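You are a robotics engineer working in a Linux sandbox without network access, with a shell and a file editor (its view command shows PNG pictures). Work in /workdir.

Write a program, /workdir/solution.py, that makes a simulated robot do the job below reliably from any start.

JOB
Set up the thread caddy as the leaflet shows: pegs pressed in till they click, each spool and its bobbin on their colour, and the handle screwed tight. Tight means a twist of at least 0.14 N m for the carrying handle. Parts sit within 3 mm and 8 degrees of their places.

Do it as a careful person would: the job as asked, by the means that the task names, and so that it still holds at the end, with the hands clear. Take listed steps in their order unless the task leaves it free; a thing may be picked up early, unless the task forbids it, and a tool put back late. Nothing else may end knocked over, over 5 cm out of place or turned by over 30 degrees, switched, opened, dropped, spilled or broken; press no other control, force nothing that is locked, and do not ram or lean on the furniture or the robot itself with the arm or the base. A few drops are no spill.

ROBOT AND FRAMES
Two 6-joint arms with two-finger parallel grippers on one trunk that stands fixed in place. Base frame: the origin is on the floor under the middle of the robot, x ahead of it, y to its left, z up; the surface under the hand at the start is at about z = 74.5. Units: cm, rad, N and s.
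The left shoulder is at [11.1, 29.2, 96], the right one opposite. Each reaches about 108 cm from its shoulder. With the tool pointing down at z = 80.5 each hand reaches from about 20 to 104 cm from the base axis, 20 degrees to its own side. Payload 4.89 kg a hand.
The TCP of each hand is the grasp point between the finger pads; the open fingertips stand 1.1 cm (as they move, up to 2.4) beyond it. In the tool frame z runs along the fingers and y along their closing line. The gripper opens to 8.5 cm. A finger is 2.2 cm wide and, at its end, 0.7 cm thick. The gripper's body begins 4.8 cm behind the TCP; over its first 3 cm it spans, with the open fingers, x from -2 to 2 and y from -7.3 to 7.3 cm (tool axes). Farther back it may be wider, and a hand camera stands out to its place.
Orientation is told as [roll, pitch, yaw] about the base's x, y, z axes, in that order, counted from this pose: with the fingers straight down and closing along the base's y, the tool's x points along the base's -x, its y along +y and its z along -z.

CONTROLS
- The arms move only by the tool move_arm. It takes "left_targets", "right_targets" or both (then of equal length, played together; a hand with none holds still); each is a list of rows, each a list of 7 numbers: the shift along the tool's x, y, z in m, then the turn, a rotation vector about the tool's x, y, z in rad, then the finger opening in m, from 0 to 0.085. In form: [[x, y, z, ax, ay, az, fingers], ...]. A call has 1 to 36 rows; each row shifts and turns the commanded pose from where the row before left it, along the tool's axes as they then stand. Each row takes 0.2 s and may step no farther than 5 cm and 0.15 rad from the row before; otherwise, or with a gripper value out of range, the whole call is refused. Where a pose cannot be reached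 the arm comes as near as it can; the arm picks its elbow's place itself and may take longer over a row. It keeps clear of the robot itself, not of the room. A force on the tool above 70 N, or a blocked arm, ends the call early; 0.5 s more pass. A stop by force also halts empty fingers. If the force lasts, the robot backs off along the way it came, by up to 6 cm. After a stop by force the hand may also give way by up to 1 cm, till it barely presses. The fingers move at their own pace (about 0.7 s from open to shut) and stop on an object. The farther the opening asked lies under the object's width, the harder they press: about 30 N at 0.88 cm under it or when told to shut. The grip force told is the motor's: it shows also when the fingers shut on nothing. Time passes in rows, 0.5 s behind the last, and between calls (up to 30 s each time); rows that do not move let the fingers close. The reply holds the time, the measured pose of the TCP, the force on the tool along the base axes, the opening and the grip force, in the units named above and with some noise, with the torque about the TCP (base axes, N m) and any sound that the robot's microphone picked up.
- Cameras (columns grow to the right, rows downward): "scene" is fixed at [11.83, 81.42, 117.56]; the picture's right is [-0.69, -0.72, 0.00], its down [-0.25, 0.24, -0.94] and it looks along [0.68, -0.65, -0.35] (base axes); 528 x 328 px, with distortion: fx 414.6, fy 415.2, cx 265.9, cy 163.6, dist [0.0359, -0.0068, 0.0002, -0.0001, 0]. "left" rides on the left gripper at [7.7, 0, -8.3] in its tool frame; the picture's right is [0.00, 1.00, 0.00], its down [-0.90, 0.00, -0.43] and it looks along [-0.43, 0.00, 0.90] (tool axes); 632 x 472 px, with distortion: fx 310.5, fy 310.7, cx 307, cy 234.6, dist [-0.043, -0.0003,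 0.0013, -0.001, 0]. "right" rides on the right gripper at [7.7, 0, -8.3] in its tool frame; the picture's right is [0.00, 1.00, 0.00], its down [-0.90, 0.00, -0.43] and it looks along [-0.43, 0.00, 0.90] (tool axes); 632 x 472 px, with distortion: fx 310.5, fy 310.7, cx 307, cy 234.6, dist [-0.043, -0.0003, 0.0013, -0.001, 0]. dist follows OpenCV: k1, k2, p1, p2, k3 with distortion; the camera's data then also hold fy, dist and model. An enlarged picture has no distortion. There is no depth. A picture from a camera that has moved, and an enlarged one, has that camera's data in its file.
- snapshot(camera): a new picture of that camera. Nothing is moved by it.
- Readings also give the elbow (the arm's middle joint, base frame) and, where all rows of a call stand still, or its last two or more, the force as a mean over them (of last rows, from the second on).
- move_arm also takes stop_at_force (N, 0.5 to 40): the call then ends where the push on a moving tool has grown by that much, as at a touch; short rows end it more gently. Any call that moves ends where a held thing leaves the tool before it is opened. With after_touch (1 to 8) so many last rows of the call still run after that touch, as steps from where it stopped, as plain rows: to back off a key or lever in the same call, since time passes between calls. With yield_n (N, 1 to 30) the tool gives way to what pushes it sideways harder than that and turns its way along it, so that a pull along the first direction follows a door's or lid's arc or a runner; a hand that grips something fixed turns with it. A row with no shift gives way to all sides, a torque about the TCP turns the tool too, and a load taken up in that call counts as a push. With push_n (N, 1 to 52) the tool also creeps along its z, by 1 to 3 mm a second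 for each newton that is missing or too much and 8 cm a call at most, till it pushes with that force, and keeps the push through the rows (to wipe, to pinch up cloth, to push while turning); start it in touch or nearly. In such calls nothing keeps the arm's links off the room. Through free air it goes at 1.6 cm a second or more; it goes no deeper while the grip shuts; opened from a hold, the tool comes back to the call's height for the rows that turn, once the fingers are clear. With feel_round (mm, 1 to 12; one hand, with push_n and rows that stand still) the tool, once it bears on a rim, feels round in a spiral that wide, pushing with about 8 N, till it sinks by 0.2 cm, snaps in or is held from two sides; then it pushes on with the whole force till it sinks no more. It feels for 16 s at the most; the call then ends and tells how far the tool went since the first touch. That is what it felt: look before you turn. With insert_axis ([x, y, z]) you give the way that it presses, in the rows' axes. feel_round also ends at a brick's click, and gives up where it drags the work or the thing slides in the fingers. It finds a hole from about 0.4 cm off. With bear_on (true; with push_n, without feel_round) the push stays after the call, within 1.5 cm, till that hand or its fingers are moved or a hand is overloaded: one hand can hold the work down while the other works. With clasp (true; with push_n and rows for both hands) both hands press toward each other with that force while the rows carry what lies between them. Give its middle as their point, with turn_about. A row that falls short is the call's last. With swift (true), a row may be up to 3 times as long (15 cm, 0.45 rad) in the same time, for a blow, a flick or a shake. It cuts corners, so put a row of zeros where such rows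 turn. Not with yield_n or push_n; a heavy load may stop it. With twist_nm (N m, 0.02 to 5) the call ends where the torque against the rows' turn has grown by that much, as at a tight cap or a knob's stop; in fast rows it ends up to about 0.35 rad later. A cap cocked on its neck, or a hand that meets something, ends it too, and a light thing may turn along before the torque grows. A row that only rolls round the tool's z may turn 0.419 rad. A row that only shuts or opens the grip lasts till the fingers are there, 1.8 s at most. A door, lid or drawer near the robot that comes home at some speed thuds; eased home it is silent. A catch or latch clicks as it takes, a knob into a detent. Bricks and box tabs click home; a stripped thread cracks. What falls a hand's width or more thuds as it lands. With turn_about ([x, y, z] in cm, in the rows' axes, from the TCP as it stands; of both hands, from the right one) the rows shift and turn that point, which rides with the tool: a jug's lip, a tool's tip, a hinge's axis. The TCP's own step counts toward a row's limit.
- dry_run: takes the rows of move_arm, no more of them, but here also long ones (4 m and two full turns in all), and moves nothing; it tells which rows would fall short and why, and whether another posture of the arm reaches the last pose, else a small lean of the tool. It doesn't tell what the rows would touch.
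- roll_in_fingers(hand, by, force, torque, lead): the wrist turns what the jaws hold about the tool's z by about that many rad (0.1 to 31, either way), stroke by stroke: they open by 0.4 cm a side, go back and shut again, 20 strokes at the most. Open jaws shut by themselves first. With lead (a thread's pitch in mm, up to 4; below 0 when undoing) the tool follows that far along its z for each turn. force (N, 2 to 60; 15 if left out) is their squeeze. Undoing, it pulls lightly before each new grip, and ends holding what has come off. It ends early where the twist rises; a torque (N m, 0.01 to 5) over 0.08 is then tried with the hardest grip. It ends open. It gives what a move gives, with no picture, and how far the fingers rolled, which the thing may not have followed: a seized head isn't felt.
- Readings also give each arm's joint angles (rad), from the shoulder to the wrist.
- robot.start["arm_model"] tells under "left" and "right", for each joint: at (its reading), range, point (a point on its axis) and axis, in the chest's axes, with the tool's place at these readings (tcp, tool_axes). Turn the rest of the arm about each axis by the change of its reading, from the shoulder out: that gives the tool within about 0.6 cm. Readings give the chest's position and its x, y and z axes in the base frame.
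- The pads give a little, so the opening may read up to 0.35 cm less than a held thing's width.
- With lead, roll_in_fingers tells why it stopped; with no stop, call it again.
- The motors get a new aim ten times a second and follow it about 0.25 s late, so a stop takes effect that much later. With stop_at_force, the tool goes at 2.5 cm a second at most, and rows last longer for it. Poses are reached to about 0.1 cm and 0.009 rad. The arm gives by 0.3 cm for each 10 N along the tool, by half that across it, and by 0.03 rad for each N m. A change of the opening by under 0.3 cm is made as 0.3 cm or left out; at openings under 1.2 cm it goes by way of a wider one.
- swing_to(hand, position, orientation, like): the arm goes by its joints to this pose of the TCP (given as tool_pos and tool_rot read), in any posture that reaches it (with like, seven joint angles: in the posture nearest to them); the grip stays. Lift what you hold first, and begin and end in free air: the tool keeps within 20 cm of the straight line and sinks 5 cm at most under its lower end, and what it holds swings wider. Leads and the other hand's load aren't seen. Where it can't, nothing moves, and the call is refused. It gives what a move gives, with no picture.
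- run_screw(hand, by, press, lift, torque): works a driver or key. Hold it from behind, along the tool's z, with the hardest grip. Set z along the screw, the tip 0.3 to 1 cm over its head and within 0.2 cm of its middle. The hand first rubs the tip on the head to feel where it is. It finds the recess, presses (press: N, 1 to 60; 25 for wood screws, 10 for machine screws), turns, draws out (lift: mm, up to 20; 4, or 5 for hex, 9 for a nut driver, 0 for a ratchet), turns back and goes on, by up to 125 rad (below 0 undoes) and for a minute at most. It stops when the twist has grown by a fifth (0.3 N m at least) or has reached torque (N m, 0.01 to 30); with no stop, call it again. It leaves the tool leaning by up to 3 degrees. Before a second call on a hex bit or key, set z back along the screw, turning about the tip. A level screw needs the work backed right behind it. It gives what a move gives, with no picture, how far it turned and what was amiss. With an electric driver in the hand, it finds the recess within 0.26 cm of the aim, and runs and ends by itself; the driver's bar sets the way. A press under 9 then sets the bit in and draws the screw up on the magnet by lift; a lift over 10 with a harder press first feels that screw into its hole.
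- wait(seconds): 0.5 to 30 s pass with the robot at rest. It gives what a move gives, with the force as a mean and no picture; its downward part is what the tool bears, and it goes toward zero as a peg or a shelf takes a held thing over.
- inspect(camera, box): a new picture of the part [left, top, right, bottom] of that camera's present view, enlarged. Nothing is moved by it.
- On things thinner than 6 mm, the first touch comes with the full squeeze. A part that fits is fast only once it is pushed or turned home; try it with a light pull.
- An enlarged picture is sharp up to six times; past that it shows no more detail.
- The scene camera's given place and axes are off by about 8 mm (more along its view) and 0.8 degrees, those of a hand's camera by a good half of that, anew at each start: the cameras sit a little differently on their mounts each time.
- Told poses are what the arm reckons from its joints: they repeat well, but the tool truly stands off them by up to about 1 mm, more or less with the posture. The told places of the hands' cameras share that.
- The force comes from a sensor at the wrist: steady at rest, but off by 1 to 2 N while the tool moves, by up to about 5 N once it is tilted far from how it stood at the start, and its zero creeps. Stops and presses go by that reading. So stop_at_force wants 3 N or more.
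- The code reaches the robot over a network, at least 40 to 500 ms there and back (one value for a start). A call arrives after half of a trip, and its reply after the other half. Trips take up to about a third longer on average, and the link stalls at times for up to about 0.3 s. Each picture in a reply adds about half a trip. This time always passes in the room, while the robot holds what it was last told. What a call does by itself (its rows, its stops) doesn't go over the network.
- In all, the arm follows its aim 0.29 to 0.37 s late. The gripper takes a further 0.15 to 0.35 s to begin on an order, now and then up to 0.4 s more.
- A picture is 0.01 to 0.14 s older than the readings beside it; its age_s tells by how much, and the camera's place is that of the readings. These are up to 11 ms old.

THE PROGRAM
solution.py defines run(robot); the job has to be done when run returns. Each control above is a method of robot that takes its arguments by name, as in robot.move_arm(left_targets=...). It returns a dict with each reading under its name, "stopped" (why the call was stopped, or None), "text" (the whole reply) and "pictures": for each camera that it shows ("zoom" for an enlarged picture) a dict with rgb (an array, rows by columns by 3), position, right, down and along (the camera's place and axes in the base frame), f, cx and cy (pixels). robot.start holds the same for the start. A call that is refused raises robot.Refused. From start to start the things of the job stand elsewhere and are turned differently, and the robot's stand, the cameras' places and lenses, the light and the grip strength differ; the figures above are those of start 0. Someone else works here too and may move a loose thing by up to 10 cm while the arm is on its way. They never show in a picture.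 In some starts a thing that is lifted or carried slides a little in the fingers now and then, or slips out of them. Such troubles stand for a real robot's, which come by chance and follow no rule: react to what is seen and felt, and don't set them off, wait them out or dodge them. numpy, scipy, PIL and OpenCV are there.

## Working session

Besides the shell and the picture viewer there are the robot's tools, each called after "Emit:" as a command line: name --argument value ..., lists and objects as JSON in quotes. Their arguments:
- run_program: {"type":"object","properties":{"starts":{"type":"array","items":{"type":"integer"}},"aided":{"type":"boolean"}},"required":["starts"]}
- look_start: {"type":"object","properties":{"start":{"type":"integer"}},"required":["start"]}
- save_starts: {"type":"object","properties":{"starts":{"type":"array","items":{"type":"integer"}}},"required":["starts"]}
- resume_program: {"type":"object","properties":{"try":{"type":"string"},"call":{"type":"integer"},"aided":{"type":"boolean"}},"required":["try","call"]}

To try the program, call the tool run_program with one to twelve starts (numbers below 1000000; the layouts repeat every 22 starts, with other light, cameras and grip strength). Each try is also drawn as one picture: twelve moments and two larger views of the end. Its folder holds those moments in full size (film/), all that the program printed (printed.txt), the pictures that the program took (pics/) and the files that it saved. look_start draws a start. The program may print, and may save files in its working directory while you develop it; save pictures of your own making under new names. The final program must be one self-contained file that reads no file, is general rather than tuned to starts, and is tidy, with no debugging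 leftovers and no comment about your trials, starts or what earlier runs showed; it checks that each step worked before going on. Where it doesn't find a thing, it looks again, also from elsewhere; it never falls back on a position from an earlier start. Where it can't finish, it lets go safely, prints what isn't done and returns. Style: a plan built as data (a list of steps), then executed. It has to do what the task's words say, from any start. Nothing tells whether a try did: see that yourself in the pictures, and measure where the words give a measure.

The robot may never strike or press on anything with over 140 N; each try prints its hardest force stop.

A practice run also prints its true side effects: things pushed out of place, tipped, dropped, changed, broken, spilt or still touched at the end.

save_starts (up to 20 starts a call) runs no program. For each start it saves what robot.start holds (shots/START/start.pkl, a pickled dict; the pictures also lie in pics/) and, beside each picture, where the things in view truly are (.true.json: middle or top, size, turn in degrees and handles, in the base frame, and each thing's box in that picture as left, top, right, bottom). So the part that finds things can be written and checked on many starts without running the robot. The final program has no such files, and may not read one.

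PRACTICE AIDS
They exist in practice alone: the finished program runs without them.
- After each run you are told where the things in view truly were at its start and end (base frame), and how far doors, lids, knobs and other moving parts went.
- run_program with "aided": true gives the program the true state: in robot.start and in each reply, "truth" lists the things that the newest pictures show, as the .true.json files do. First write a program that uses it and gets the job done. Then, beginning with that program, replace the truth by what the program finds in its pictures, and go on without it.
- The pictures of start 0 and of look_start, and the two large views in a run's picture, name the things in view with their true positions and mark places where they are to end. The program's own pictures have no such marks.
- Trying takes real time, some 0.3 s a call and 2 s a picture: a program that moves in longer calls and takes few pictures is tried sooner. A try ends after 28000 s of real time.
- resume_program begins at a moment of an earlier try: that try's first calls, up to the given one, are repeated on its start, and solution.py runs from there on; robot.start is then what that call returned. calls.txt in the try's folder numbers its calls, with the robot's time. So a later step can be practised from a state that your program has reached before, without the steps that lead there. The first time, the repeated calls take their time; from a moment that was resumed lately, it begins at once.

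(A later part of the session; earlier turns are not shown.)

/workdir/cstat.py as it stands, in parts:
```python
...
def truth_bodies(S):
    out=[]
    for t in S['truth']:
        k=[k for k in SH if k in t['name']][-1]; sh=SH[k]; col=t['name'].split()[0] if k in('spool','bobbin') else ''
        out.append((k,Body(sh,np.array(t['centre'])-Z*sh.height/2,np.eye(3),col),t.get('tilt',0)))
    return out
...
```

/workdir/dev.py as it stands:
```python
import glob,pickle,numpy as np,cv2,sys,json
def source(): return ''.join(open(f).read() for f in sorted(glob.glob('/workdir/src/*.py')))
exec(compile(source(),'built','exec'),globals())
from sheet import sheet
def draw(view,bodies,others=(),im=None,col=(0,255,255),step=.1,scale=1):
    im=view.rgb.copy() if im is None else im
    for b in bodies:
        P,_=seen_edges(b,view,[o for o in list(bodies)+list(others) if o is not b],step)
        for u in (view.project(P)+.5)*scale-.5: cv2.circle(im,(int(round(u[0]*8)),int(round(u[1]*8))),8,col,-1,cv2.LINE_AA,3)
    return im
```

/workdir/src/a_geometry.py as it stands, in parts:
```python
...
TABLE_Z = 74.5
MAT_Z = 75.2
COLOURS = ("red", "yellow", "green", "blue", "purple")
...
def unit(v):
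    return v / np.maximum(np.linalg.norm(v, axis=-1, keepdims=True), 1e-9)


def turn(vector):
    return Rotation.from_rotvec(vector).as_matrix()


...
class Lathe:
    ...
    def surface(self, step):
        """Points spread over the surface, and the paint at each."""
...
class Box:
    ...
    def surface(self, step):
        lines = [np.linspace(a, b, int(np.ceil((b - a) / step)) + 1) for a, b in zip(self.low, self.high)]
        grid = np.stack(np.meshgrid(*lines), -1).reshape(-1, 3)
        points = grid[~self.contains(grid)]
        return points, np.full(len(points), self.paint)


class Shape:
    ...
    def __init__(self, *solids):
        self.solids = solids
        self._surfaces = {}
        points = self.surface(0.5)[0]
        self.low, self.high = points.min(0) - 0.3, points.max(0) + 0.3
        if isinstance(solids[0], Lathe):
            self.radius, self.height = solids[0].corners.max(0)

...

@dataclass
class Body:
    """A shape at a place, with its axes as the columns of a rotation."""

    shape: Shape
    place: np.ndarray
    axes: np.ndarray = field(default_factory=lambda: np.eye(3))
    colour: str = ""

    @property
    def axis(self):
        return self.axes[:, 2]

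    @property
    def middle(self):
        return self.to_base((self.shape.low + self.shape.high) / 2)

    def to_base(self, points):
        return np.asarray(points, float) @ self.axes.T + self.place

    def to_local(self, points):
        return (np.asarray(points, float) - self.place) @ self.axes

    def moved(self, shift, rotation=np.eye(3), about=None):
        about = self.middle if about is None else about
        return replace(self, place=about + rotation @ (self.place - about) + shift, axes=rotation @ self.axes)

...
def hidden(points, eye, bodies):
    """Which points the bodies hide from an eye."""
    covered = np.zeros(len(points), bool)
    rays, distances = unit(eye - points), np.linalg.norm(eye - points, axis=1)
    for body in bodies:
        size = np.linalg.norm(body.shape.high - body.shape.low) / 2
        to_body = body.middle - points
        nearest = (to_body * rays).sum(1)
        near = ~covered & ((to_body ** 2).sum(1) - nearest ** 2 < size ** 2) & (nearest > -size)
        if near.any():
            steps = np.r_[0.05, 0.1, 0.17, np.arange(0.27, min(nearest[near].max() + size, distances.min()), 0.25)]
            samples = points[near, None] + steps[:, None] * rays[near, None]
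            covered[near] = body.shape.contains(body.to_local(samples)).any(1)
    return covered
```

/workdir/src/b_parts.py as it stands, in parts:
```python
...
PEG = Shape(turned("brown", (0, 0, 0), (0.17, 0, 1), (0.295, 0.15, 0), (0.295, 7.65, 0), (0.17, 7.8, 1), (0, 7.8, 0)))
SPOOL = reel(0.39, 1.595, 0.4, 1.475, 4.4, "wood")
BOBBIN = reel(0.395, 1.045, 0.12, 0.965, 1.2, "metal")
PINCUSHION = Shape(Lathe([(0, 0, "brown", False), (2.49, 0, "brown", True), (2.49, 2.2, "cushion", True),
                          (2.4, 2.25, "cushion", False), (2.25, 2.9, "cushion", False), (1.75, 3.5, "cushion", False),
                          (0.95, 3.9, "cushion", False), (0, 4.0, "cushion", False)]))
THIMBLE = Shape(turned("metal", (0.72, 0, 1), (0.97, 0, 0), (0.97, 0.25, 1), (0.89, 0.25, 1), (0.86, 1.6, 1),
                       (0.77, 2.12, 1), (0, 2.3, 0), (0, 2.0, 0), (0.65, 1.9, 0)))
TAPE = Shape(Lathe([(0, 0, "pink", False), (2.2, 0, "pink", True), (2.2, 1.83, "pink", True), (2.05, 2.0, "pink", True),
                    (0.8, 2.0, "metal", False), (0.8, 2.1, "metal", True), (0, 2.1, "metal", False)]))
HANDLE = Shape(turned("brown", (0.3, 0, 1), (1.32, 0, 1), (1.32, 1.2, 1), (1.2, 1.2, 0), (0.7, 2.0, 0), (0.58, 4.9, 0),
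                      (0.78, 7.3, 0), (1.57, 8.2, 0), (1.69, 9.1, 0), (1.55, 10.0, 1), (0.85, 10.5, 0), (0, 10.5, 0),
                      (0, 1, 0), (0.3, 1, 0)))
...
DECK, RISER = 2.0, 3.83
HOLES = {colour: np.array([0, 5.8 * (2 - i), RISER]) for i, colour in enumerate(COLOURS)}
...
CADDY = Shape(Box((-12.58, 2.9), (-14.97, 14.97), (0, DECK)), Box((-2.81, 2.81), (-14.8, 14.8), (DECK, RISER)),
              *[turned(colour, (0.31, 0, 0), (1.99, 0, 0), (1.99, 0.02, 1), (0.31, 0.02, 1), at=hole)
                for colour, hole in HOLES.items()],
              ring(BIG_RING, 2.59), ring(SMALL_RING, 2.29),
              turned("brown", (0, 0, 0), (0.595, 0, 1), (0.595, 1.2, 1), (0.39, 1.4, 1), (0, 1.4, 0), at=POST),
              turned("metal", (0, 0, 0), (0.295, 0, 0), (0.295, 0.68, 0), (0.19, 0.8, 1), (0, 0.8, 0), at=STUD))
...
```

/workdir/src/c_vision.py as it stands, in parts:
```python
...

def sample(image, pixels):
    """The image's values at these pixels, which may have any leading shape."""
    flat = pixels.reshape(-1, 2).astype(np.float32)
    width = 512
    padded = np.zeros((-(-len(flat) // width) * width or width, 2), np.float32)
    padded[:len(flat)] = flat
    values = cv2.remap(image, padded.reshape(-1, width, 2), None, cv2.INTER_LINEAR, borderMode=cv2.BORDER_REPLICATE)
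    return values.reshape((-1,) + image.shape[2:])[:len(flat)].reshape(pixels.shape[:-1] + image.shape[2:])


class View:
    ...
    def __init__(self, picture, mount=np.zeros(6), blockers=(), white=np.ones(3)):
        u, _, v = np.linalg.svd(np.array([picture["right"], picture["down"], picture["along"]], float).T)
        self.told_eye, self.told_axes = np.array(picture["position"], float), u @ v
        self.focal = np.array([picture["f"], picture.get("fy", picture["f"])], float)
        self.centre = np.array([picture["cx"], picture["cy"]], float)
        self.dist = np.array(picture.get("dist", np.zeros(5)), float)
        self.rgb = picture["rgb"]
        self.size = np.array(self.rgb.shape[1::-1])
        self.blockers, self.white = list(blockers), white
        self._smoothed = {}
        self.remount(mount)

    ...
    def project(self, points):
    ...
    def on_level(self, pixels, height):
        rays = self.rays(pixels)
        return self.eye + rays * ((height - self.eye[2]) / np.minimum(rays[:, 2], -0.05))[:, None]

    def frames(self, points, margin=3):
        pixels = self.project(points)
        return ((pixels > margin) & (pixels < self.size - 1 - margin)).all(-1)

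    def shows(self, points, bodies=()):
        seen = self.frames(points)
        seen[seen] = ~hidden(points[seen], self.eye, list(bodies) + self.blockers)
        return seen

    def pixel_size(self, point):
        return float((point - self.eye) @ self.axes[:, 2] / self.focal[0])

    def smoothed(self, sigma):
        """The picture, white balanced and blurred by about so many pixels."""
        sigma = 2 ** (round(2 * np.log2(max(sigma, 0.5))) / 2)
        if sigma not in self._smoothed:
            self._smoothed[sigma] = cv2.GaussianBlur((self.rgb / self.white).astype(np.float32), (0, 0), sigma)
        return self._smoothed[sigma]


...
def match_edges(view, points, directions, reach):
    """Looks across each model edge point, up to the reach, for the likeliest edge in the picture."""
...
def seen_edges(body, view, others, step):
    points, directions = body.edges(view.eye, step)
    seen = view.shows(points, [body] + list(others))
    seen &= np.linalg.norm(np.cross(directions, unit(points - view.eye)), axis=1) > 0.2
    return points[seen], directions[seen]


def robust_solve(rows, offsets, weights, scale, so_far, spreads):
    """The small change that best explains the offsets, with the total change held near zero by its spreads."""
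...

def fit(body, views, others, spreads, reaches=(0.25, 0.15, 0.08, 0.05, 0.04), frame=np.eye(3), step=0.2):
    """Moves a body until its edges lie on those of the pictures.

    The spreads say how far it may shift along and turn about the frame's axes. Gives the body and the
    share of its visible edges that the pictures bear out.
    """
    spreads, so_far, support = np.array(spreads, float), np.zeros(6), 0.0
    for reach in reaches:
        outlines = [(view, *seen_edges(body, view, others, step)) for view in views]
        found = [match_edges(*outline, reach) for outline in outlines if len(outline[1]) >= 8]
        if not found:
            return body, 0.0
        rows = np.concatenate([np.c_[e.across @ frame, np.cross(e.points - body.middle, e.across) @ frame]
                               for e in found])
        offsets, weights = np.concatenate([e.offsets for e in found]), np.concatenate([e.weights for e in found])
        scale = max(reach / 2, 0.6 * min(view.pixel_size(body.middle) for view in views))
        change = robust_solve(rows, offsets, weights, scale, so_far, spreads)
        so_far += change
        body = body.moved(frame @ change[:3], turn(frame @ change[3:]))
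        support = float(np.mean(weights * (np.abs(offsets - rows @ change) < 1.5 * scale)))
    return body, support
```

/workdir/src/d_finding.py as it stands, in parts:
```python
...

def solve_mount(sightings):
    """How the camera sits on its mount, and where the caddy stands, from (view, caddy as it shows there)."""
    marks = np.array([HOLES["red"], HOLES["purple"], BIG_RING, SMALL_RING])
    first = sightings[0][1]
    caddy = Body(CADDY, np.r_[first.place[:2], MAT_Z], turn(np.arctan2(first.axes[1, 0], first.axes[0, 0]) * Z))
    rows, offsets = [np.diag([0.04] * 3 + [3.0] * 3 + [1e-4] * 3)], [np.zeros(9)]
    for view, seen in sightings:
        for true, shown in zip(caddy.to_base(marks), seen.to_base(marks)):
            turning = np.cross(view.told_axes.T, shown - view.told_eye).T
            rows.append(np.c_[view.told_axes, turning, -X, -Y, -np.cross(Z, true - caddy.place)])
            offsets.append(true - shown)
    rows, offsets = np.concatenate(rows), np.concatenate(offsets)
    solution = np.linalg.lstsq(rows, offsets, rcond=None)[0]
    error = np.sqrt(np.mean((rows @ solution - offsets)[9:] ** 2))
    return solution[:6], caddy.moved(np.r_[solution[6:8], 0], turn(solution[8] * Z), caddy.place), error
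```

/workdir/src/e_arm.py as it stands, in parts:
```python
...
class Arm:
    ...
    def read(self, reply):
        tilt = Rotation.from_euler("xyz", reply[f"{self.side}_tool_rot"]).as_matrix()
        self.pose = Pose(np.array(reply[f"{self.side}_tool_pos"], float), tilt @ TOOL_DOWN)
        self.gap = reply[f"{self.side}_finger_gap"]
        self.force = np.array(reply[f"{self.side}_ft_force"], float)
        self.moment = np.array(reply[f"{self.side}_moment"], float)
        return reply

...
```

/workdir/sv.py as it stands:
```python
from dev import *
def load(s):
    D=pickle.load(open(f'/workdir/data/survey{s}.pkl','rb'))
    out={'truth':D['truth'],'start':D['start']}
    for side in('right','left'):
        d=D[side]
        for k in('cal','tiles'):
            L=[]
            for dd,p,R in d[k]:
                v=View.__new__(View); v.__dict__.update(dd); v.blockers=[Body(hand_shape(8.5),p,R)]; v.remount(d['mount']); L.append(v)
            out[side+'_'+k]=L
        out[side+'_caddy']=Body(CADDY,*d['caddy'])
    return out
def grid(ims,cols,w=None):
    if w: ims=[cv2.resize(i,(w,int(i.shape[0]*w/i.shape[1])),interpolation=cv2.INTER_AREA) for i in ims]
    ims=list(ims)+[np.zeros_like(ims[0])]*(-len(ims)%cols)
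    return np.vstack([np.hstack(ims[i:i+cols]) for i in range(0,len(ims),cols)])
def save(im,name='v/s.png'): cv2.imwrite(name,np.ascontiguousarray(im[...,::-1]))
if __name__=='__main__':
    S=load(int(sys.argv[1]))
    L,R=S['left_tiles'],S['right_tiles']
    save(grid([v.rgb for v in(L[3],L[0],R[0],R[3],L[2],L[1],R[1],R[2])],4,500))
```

View /workdir/v/s.png

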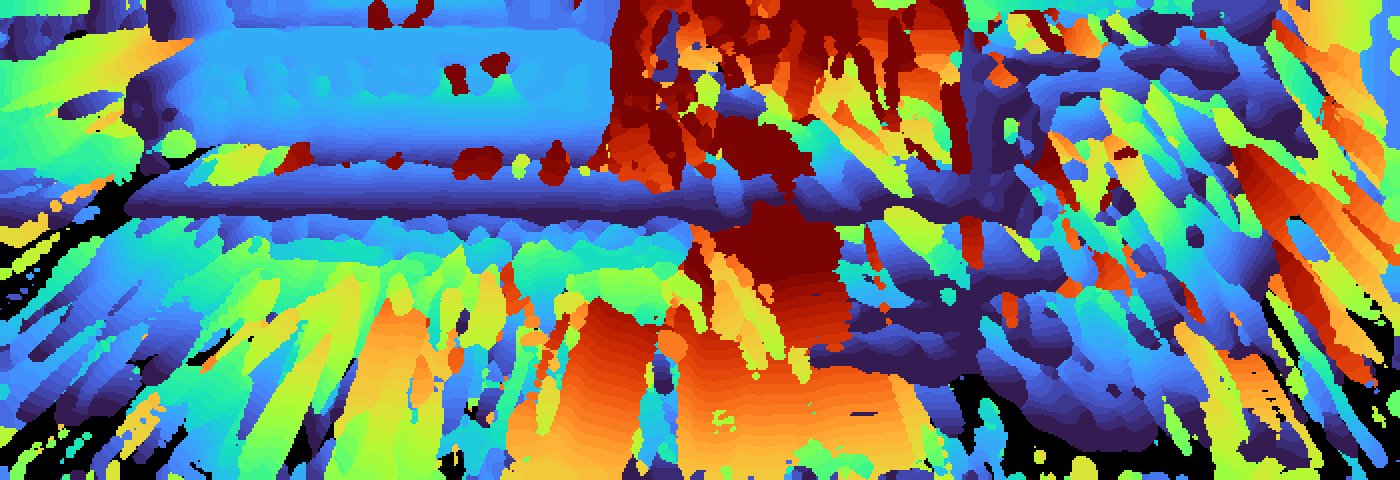

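```bash
cd /workdir
python - <<'EOF'
s=open('src/b_parts.py').read()
s+='''

@dataclass(frozen=True)
class Kind:
    """A sort of loose part.

    Its grips are (height on its axis, width there, how far the fingertips go past it, cost). Its entry is
    how far it goes down over, or into, the thing that takes it.
    """

    name: str
    shape: Shape
    paint: str
    reversible: bool
    entry: float
    grips: tuple


KINDS = {kind.name: kind for kind in (
    Kind("pincushion", PINCUSHION, "cushion", False, 0.8,
         ((2.1, 4.98, 1.15, 0), (2.1, 4.98, 0.85, 0.5), (2.0, 4.98, 0.55, 2), (1.3, 4.98, 1.0, 2))),
    Kind("tape measure", TAPE, "pink", False, 0.8,
         ((1.8, 4.4, 0.85, 0), (1.8, 4.4, 0.6, 1), (1.0, 4.4, 0.8, 2), (1.7, 4.4, 1.1, 2))),
    Kind("spool", SPOOL, "thread", True, 6.38,
         ((4.2, 3.19, 2.2, 0), (4.2, 3.19, 1.3, 0.6), (3.0, 3.19, 1.3, 0.4), (3.0, 3.19, 0.9, 0.6), (3.0, 3.19, 0.6, 1.5))),
    Kind("handle", HANDLE, "brown", False, 0.8,
         ((9.1, 3.38, 1.5, 0), (9.1, 3.38, 0.9, 1.5), (4.4, 1.25, 0.9, 0.2), (4.4, 1.25, 0.6, 0.8))),
    Kind("peg", PEG, "brown", True, 0.93,
         ((4.1, 0.6, 1.9, 0), (4.1, 0.6, 1.1, 0.5), (5.5, 0.6, 1.3, 1), (3.9, 0.6, 0.17, 3), (3.9, 0.6, 0.12, 4))),
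    Kind("bobbin", BOBBIN, "thread", True, 1.98,
         ((1.1, 2.09, 0.95, 0), (1.1, 2.09, 0.75, 0.5), (1.1, 2.09, 0.55, 1.5), (1.1, 2.09, 0.4, 3), (0.6, 2.09, 0.6, 1))),
    Kind("thimble", THIMBLE, "metal", False, 1.4,
         ((1.4, 1.76, 1.05, 0), (1.4, 1.76, 0.75, 0.5), (1.3, 1.76, 0.5, 1.5))),
)}
'''
open('src/b_parts.py','w').write(s)

s=open('src/c_vision.py').read()
s=s.replace('''def sample(image, pixels):''','''# The hue, saturation and value of each paint, in a picture where the mat is an even grey.
GREY = 120.0
PAINTS = {"red": ((-3, 13), (0.5, 1), (30, 400)), "yellow": ((45, 62), (0.5, 1), (40, 400)),
          "green": ((85, 155), (0.33, 1), (30, 400)), "blue": ((203, 232), (0.36, 1), (35, 400)),
          "purple": ((255, 295), (0.33, 1), (35, 400)), "cushion": ((-18, -6), (0.5, 1), (50, 400)),
          "pink": ((-38, -10), (0.2, 0.48), (75, 400)), "brown": ((12, 30), (0.38, 1), (25, 130)),
          "wood": ((31, 52), (0.17, 0.62), (105, 400)), "metal": ((-180, 180), (0, 0.14), (0, 400))}


def ramp(values, low, high):
    return np.clip((values - low) / (high - low), 0, 1)


def guess_white(rgb):
    """The gains that make a picture's large grey areas neutral and of a set brightness."""
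    pixels = rgb[::4, ::4].reshape(-1, 3).astype(float)
    top = pixels.max(1)
    grey = pixels[(top > 60) & (top < 185) & (np.ptp(pixels, axis=1) < 0.27 * top)]
    return np.median(grey, 0) / GREY if len(grey) > 200 else np.ones(3)


def sample(image, pixels):''')
s=s.replace("self._smoothed = {}","self._maps = {}")
i=s.index("    def smoothed(self, sigma):"); j=s.index("@dataclass\nclass Edges")
s=s[:i]+'''    def _kept(self, key, make):
        if key not in self._maps:
            self._maps[key] = make()
        return self._maps[key]

    def smoothed(self, sigma):
        """The picture, white balanced and blurred by about so many pixels."""
        sigma = 2 ** (round(2 * np.log2(max(sigma, 0.5))) / 2)
        return self._kept(sigma, lambda: cv2.GaussianBlur((self.rgb / self.white).astype(np.float32), (0, 0), sigma))

    def likeness(self, paint):
        """How much each pixel looks like the paint, from 0 to 1."""
        def make():
            hue, saturation, value = cv2.split(cv2.cvtColor(self.smoothed(1), cv2.COLOR_RGB2HSV))
            hues, saturations, values = PAINTS[paint]
            hue = (hue - np.mean(hues) + 180) % 360 - 180 + np.mean(hues)
            shares = [ramp(channel, low - soft, low) * ramp(channel, high + soft, high) for channel, (low, high), soft
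                      in ((hue, hues, 6), (saturation, saturations, 0.12), (value, values, 20))]
            return np.prod(shares, 0).astype(np.float32)
        return self._kept(paint, make)

    def grain(self, sigma):
        """At each pixel, the doubled direction across any edge, as a vector that is long where the edge is clear."""
        def make():
            dx, dy = (cv2.Sobel(self.smoothed(sigma), -1, *order, scale=sigma / 8) for order in ((1, 0), (0, 1)))
            doubled = np.dstack([(dx * dx - dy * dy).sum(2), 2 * (dx * dy).sum(2)])
            return cv2.GaussianBlur(doubled / ((dx * dx + dy * dy).sum(2, keepdims=True) + 7.0 ** 2), (0, 0), sigma)
        sigma = max(1, round(sigma))
        return self._kept(("grain", sigma), make)


'''+s[j:]
i=s.index("def fit(body")
s=s[:i]+'''def fit(body, views, others, spreads, reaches=(0.25, 0.15, 0.08, 0.05, 0.04), frame=np.eye(3), step=0.2, pivot=None):
    """Moves a body until its edges lie on those of the pictures.

    The spreads say how far it may shift along and turn about the frame's axes; it turns about the pivot, a
    point of its own. Gives the body and the share of its visible edges that the pictures bear out.
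    """
    spreads, so_far, support = np.array(spreads, float), np.zeros(6), 0.0
    for reach in reaches:
        outlines = [(view, *seen_edges(body, view, others, step)) for view in views]
        found = [match_edges(*outline, reach) for outline in outlines if len(outline[1]) >= 8]
        if not found:
            return body, 0.0
        about = body.middle if pivot is None else body.to_base(pivot)
        rows = np.concatenate([np.c_[e.across @ frame, np.cross(e.points - about, e.across) @ frame] for e in found])
        offsets, weights = np.concatenate([e.offsets for e in found]), np.concatenate([e.weights for e in found])
        scale = max(reach / 2, 0.6 * min(view.pixel_size(body.middle) for view in views))
        change = robust_solve(rows, offsets, weights, scale, so_far, spreads)
        so_far += change
        body = body.moved(frame @ change[:3], turn(frame @ change[3:]), about)
        support = float(np.mean(weights * (np.abs(offsets - rows @ change) < 1.5 * scale)))
    return body, support


def seen_paints(body, view, others, step):
    """The visible points of each of the body's paints."""
    points, paints = body.shape.surface(step)
    points = body.to_base(points)
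    seen = view.shows(points, [body] + list(others)) & (paints != "hole")
    return {body.colour if paint == "thread" else paint: points[seen & (paints == paint)] for paint in set(paints[seen])}


def thinned(points, most):
    return points[np.linspace(0, len(points) - 1, min(most, len(points))).astype(int)]


def paint_match(body, views, others, shifts=np.zeros((1, 3))):
    """For each shift, how well the body's paints agree with the pictures there."""
    shares = {}
    for view in views:
        for paint, points in seen_paints(body, view, others, 0.25 if body.shape.size < 8 else 0.4).items():
            found = sample(view.likeness(paint), view.project(thinned(points, 50) + shifts[:, None])).mean(1)
            shares.setdefault(paint, []).append((found, len(points)))
    means = [sum(found * count for found, count in seen) / sum(count for _, count in seen) for seen in shares.values()]
    return np.mean(means, 0) if means else np.zeros(len(shifts))


def slide(body, views, others, shifts, blur=0.1):
    """Tries the body at each shift. Gives it where its edges and paints agree best with the pictures, and how well."""
    agreement = []
    for view in views:
        points, directions = (thinned(a, 110) for a in seen_edges(body, view, others, 0.25))
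        if len(points) >= 8:
            u, v = unit(view.project(points + 0.01 * directions) - view.project(points)).T
            grain = sample(view.grain(blur / view.pixel_size(body.middle)), view.project(points + shifts[:, None]))
            agreement.append(grain[..., 0] * (v * v - u * u) - grain[..., 1] * 2 * u * v)
    if not agreement:
        return body, 0.0
    scores = 0.6 * np.concatenate(agreement, 1).mean(1) + 0.4 * paint_match(body, views, others, shifts)
    return body.moved(shifts[scores.argmax()]), float(scores.max())


def disc(radius, step, first=X, second=Y):
    """Shifts that fill a disc."""
    line = step * np.arange(-int(radius / step), int(radius / step) + 1)
    a, b = (grid.ravel() for grid in np.meshgrid(line, line))
    inside = np.hypot(a, b) <= radius
    return np.outer(a[inside], first) + np.outer(b[inside], second)
'''
s=s.replace("borderMode=cv2.BORDER_REPLICATE)","borderMode=cv2.BORDER_REPLICATE)")
open('src/c_vision.py','w').write(s)

s=open('src/a_geometry.py').read()
s=s.replace("        self.low, self.high = points.min(0) - 0.3, points.max(0) + 0.3\n","        self.low, self.high = points.min(0) - 0.3, points.max(0) + 0.3\n        self.size = float(np.linalg.norm(self.high - self.low))\n")
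s=s.replace("        size = np.linalg.norm(body.shape.high - body.shape.low) / 2\n","        size = body.shape.size / 2\n")
s=s.replace('''    def to_base(self, points):''','''    @property
    def yaw(self):
        return float(np.arctan2(self.axes[1, 0], self.axes[0, 0]))

    def to_base(self, points):''')
open('src/a_geometry.py','w').write(s)

s=open('src/d_finding.py').read()
k=s.index('def solve_mount')
s='''

# ---------------------------------------------------------------- finding the caddy

def patches(view, mask, height, least):
    """The middle pixels, places and areas of a mask's patches, taken to lie at this height. The largest come first."""
    _, _, stats, centres = cv2.connectedComponentsWithStats(mask.astype(np.uint8))
    if len(centres) < 2:
        return []
    places = view.on_level(centres[1:], height)
    sides = [view.on_level(centres[1:] + step, height) - places for step in np.eye(2)]
    areas = stats[1:, cv2.CC_STAT_AREA] * np.linalg.norm(np.cross(*sides), axis=1)
    return [(centres[1 + i], places[i], areas[i]) for i in np.argsort(-areas) if areas[i] >= least]


def spot_caddy(view):
    """The caddy as the row of coloured discs in this view places it, or None."""
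    discs = [(HOLES[colour], place) for colour in COLOURS if colour != "yellow"
             for _, place, area in patches(view, view.likeness(colour) > 0.3, MAT_Z + RISER, 8.5) if area < 16]
    best = None
    for (hole_a, a), (hole_b, b) in itertools.combinations(discs, 2):
        if abs(np.linalg.norm(a - b) - (hole_a - hole_b)[1]) > 0.9 or hole_a[1] == hole_b[1]:
            continue
        axes = turn(np.arctan2(b[0] - a[0], a[1] - b[1]) * Z)
        caddy = Body(CADDY, (a + b - axes @ (hole_a + hole_b)) / 2, axes)
        if sum(np.linalg.norm(caddy.to_base(hole) - place) < 0.6 for hole, place in discs) >= 3:
            caddy, support = fit(caddy, [view], [], (1, 1, 1, 0.02, 0.02, 0.1), (0.6, 0.4, 0.3, 0.2, 0.15, 0.1), step=0.4)
            if support > (best[0] if best else 0.35):
                best = support, caddy
    return best and best[1]


'''+s[k:].replace("turn(np.arctan2(first.axes[1, 0], first.axes[0, 0]) * Z)","turn(first.yaw * Z)")
open('src/d_finding.py','w').write(s)
EOF
cat > src/d_ground.py <<'EOF'


# ---------------------------------------------------------------- the table

class Relief:
    """Heights over the table on a grid that lies square to the mat."""

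    CELL = 0.15
    LOW, HIGH = np.array([-42.0, -72.0]), np.array([32.0, 72.0])

    def __init__(self, frame, heights=None):
        self.frame = frame
        self.xs, self.ys = (np.arange(low, high, self.CELL) for low, high in zip(self.LOW, self.HIGH))
        self.heights = np.full((len(self.xs), len(self.ys)), TABLE_Z, np.float32) if heights is None else heights
        self._widened = [self.heights]

    def cells(self, points):
        index = np.rint((self.frame.to_local(points)[..., :2] - self.LOW) / self.CELL).astype(int)
        return np.clip(index[..., 0], 0, len(self.xs) - 1), np.clip(index[..., 1], 0, len(self.ys) - 1)

    def grid(self, height):
        return self.frame.to_base(np.stack(np.meshgrid(self.xs, self.ys, [height - MAT_Z], indexing="ij"), -1)[:, :, 0])

    def plus(self, bodies):
        heights = self.heights.copy()
        for body in bodies:
            points = body.points(0.1)
            np.maximum.at(heights, self.cells(points), points[:, 2])
        return Relief(self.frame, heights)

    def widened(self, cells):
        """The heights with everything grown sideways by so many cells."""
        while len(self._widened) <= cells:
            kernel = cv2.MORPH_CROSS if len(self._widened) % 2 else cv2.MORPH_RECT
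            self._widened.append(cv2.dilate(self._widened[-1], cv2.getStructuringElement(kernel, (3, 3))))
        return self._widened[cells]

    def depth(self, points, margin=0.0):
        """How far the points would have to rise to be above all that is within the margin of them."""
        return float((self.widened(round(margin / self.CELL))[self.cells(points)] - points[:, 2]).max())

    def room(self, points):
        """How much sideways room the points have on a way straight down to where they are, up to 1.2."""
        cells, levels = self.cells(points), points[:, 2] - 0.06
        for margin in (8, 6, 4, 3, 2, 1):
            if (self.widened(margin)[cells] < levels).all():
                return margin * self.CELL
        return 0.0

    def rested(self, body):
        return body.moved(self.depth(body.points()) * Z)

    def under(self, view, pixel, lift):
        """The first point on a pixel's ray that is no more than the lift above the surface."""
        points = np.concatenate([view.on_level(pixel[None], z) for z in lift + np.arange(MAT_Z + 4, TABLE_Z - 0.2, -0.1)])
        return points[np.argmax(self.heights[self.cells(points)] + lift >= points[:, 2])]


def mosaic(relief, views, paint, height):
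    """How well the views show the paint at each cell, at best; below zero where none frames the cell."""
    points = relief.grid(height)
    return np.max([np.where(view.frames(points), sample(view.likeness(paint), view.project(points)), -1)
                   for view in views], 0)


def map_ground(caddy, views):
    """The table with its mat and with the clutter round it, and a mask of the mat."""
    relief = Relief(caddy)
    xs, ys = np.meshgrid(relief.xs, relief.ys, indexing="ij")
    wood, grey = (mosaic(relief, views, paint, MAT_Z) for paint in ("wood", "metal"))
    seen, bare = wood >= 0, (wood > 0.5) & (grey < 0.5)
    limits = []
    for axis, line in enumerate((relief.xs, relief.ys)):
        for side, end in ((-1, CADDY.low[axis]), (1, CADDY.high[axis])):
            border = sum((np.roll(grey, side * k, axis) > 0.5) & np.roll(bare, -side * 2 * k, axis) & (grey < 0.5)
                         for k in (1, 3)).sum(1 - axis)
            limits.append(line[np.argmax(border * (side * (line - end) > 1))])
    front, back, right, left = limits
    mat = (xs > front) & (xs < back) & (ys > right) & (ys < left)
    covered = ~mat & (xs > front) & (seen | (xs > back)) & (mosaic(relief, views, "wood", TABLE_Z) < 0.3)
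    clutter = cv2.morphologyEx(covered.astype(np.uint8), cv2.MORPH_OPEN, cv2.getStructuringElement(cv2.MORPH_ELLIPSE, (45, 45)))
    clutter = cv2.morphologyEx(clutter, cv2.MORPH_CLOSE, np.ones((15, 15), np.uint8))
    heap = np.minimum(1.5 + 1.6 * relief.CELL * cv2.distanceTransform(clutter, cv2.DIST_L2, 5), 13)
    slope = np.minimum(1.75 * (xs - back), 28)
    relief.heights[mat] = MAT_Z
    relief.heights[clutter > 0] = MAT_Z + np.maximum(heap, slope)[clutter > 0]
    return relief, mat
EOF
sed -i "s/v.__dict__.update(dd);/v.__dict__.update(dd); v._maps={};/" sv.py
python - <<'EOF'
s=open('sv.py').read()
s=s.replace("        out[side+'_caddy']=","        w=np.median([guess_white(v.rgb) for v in out[side+'_cal']],0)\n        for v in out[side+'_cal']+out[side+'_tiles']: v.white=w\n        out[side+'_caddy']=")
open('sv.py','w').write(s)
EOF
cat > tg.py <<'EOF'
from sv import *
import time
ims=[]
for s in range(22):
    S=load(s); t=time.time(); V=S['left_tiles']+S['right_tiles']
    n=sum(spot_caddy(v) is not None for v in S['left_cal']+S['right_cal']) if len(sys.argv)>1 else 0
    r,mat=map_ground(S['left_caddy'],V); i,j=np.nonzero(mat); print(s,n,r.xs[[i.min(),i.max()]].round(2),r.ys[[j.min(),j.max()]].round(2),round(time.time()-t,1),end=' | ')
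    ims.append(cv2.applyColorMap((np.sqrt((r.heights-74.5)/29)*255).astype(np.uint8),cv2.COLORMAP_TURBO)[::-1,::-1,::-1])
save(grid(ims,5,390))
EOF
python tg.py 1
```

```text
0 8 [-24.15   8.7 ] [-42.9   43.05] 10.7 | 1 8 [-24.3    8.85] [-42.9   43.05] 10.9 | 2 8 [-24.15   8.85] [-42.9   43.05] 11.1 | 3 8 [-24.15   8.85] [-42.9  43.2] 10.8 | 4 8 [-24.15   8.7 ] [-43.05  43.05] 12.3 | 5 8 [-24.3   8.7] [-43.05  43.05] 10.3 | 6 8 [-24.3   8.7] [-42.9   43.05] 11.7 | 7 8 [-24.15   8.7 ] [-42.9   43.05] 12.1 | 8 8 [-24.3   8.7] [-43.05  43.05] 11.7 | 9 8 [-24.15   8.7 ] [-42.9   43.05] 11.4 | 10 8 [-24.15   8.85] [-42.9   43.05] 10.8 | 11 8 [-24.3    8.85] [-42.9   43.05] 11.4 | 12 8 [-24.15   8.7 ] [-42.9   43.05] 11.4 | 13 8 [-24.15   8.85] [-43.05  43.05] 10.8 | 14 8 [-24.15   8.7 ] [-42.9   43.05] 12.1 | 15 8 [-24.3    8.85] [-42.9   43.05] 11.1 | 16 8 [-24.15   8.7 ] [-43.05  43.05] 11.4 | 17 8 [-24.3   8.7] [-43.05  43.05] 10.5 | 18 8 [-24.15   8.55] [-42.75  42.9 ] 10.4 | 19 8 [-24.15   8.7 ] [-42.9   43.05] 13.1 | 20 8 [-24.3   8.7] [-42.9   43.05] 12.1 | 21 8 [-24.15   8.7 ] [-42.9   43.05] 11.5 | 
```

View /workdir/v/s.png

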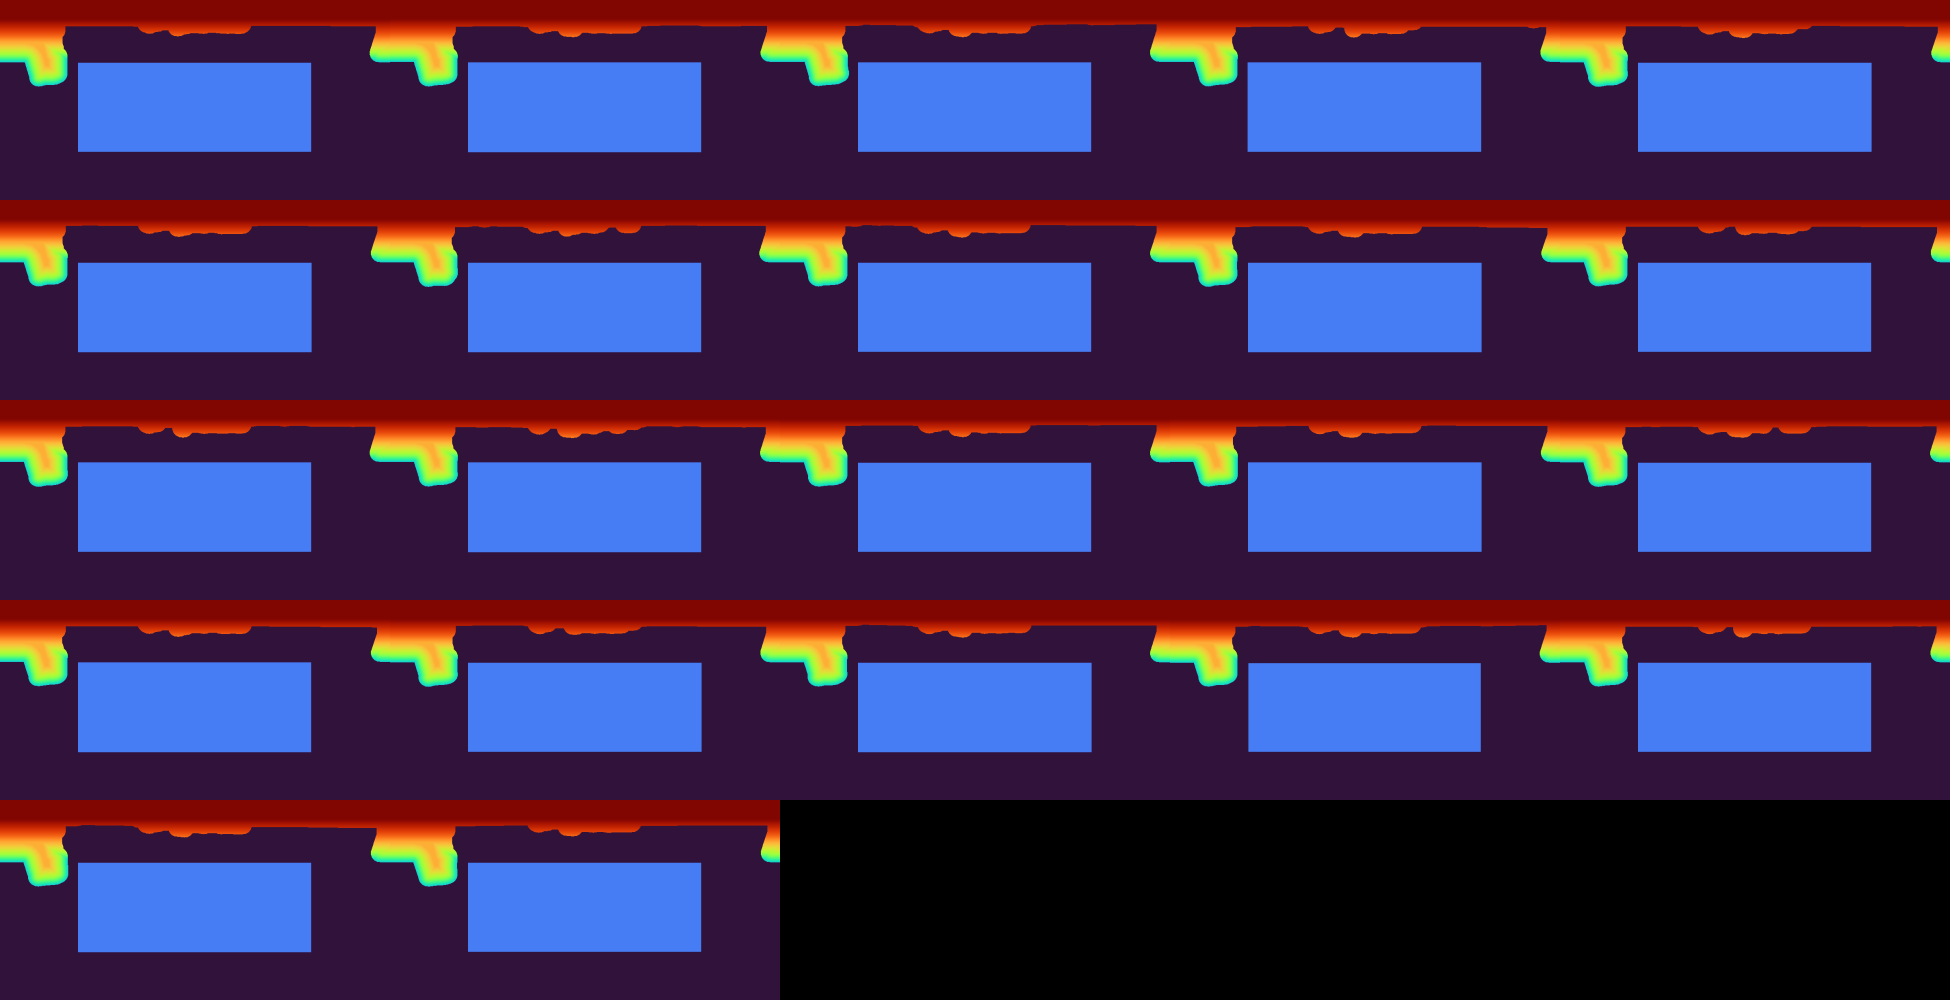

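```bash
cd /workdir && python - <<'EOF'
from sv import *
import time
S=load(2); V=S['left_tiles']+S['right_tiles']; r=Relief(S['left_caddy']); P=r.grid(MAT_Z)
tot=0;n=0
for v in V: ok=v.frames(P)[...,None]; tot=tot+sample(v.smoothed(.5),v.project(P))*ok; n=n+ok
im=(tot/np.maximum(n,1)).clip(0,255).astype(np.uint8)
t=time.time(); w=mosaic(r,V,'wood',TABLE_Z); g=mosaic(r,V,'metal',MAT_Z); print(time.time()-t)
i=np.argmin(abs(r.xs+25.6)); j=np.argmin(abs(r.ys+30))
for k in range(i,i+14): print(r.xs[k].round(2),im[k,j],g[k,j].round(1),w[k,j].round(1),[sample(v.smoothed(.5),v.project(P[k,j][None]))[0].round().tolist() for v in V if v.frames(P[k,j])])
save(np.hstack([im,(np.dstack([w,g,g*0]).clip(0,1)*255).astype(np.uint8)])[::-1,::-1])
EOF
```

```text
2.21582293510437
-25.65 [215 192 154] 0.0 1.0 [[198.0, 175.0, 138.0], [233.0, 210.0, 171.0]]
-25.5 [214 191 154] 0.0 1.0 [[198.0, 176.0, 138.0], [231.0, 208.0, 170.0]]
-25.35 [207 184 146] 0.0 1.0 [[192.0, 169.0, 130.0], [224.0, 201.0, 162.0]]
-25.2 [196 174 136] 0.0 1.0 [[182.0, 159.0, 122.0], [212.0, 190.0, 152.0]]
-25.05 [196 175 139] 0.0 1.0 [[184.0, 163.0, 127.0], [209.0, 188.0, 152.0]]
-24.9 [180 160 127] 0.0 1.0 [[172.0, 153.0, 119.0], [189.0, 169.0, 136.0]]
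-24.75 [150 132 103] 0.0 1.0 [[137.0, 119.0, 91.0], [164.0, 146.0, 116.0]]
-24.6 [123 107  79] 0.0 1.0 [[110.0, 95.0, 68.0], [137.0, 120.0, 91.0]]
-24.45 [114  96  64] 0.0 1.0 [[107.0, 89.0, 60.0], [123.0, 104.0, 69.0]]
-24.3 [104  92  72] 0.2 1.0 [[98.0, 88.0, 70.0], [110.0, 97.0, 76.0]]
-24.15 [116 116 115] 1.0 1.0 [[108.0, 108.0, 106.0], [125.0, 126.0, 125.0]]
-24.0 [116 116 115] 1.0 0.4 [[108.0, 108.0, 107.0], [124.0, 125.0, 124.0]]
-23.85 [118 119 118] 1.0 0.0 [[110.0, 110.0, 111.0], [127.0, 128.0, 127.0]]
-23.7 [117 117 117] 1.0 0.0 [[109.0, 110.0, 110.0], [126.0, 125.0, 125.0]]
```

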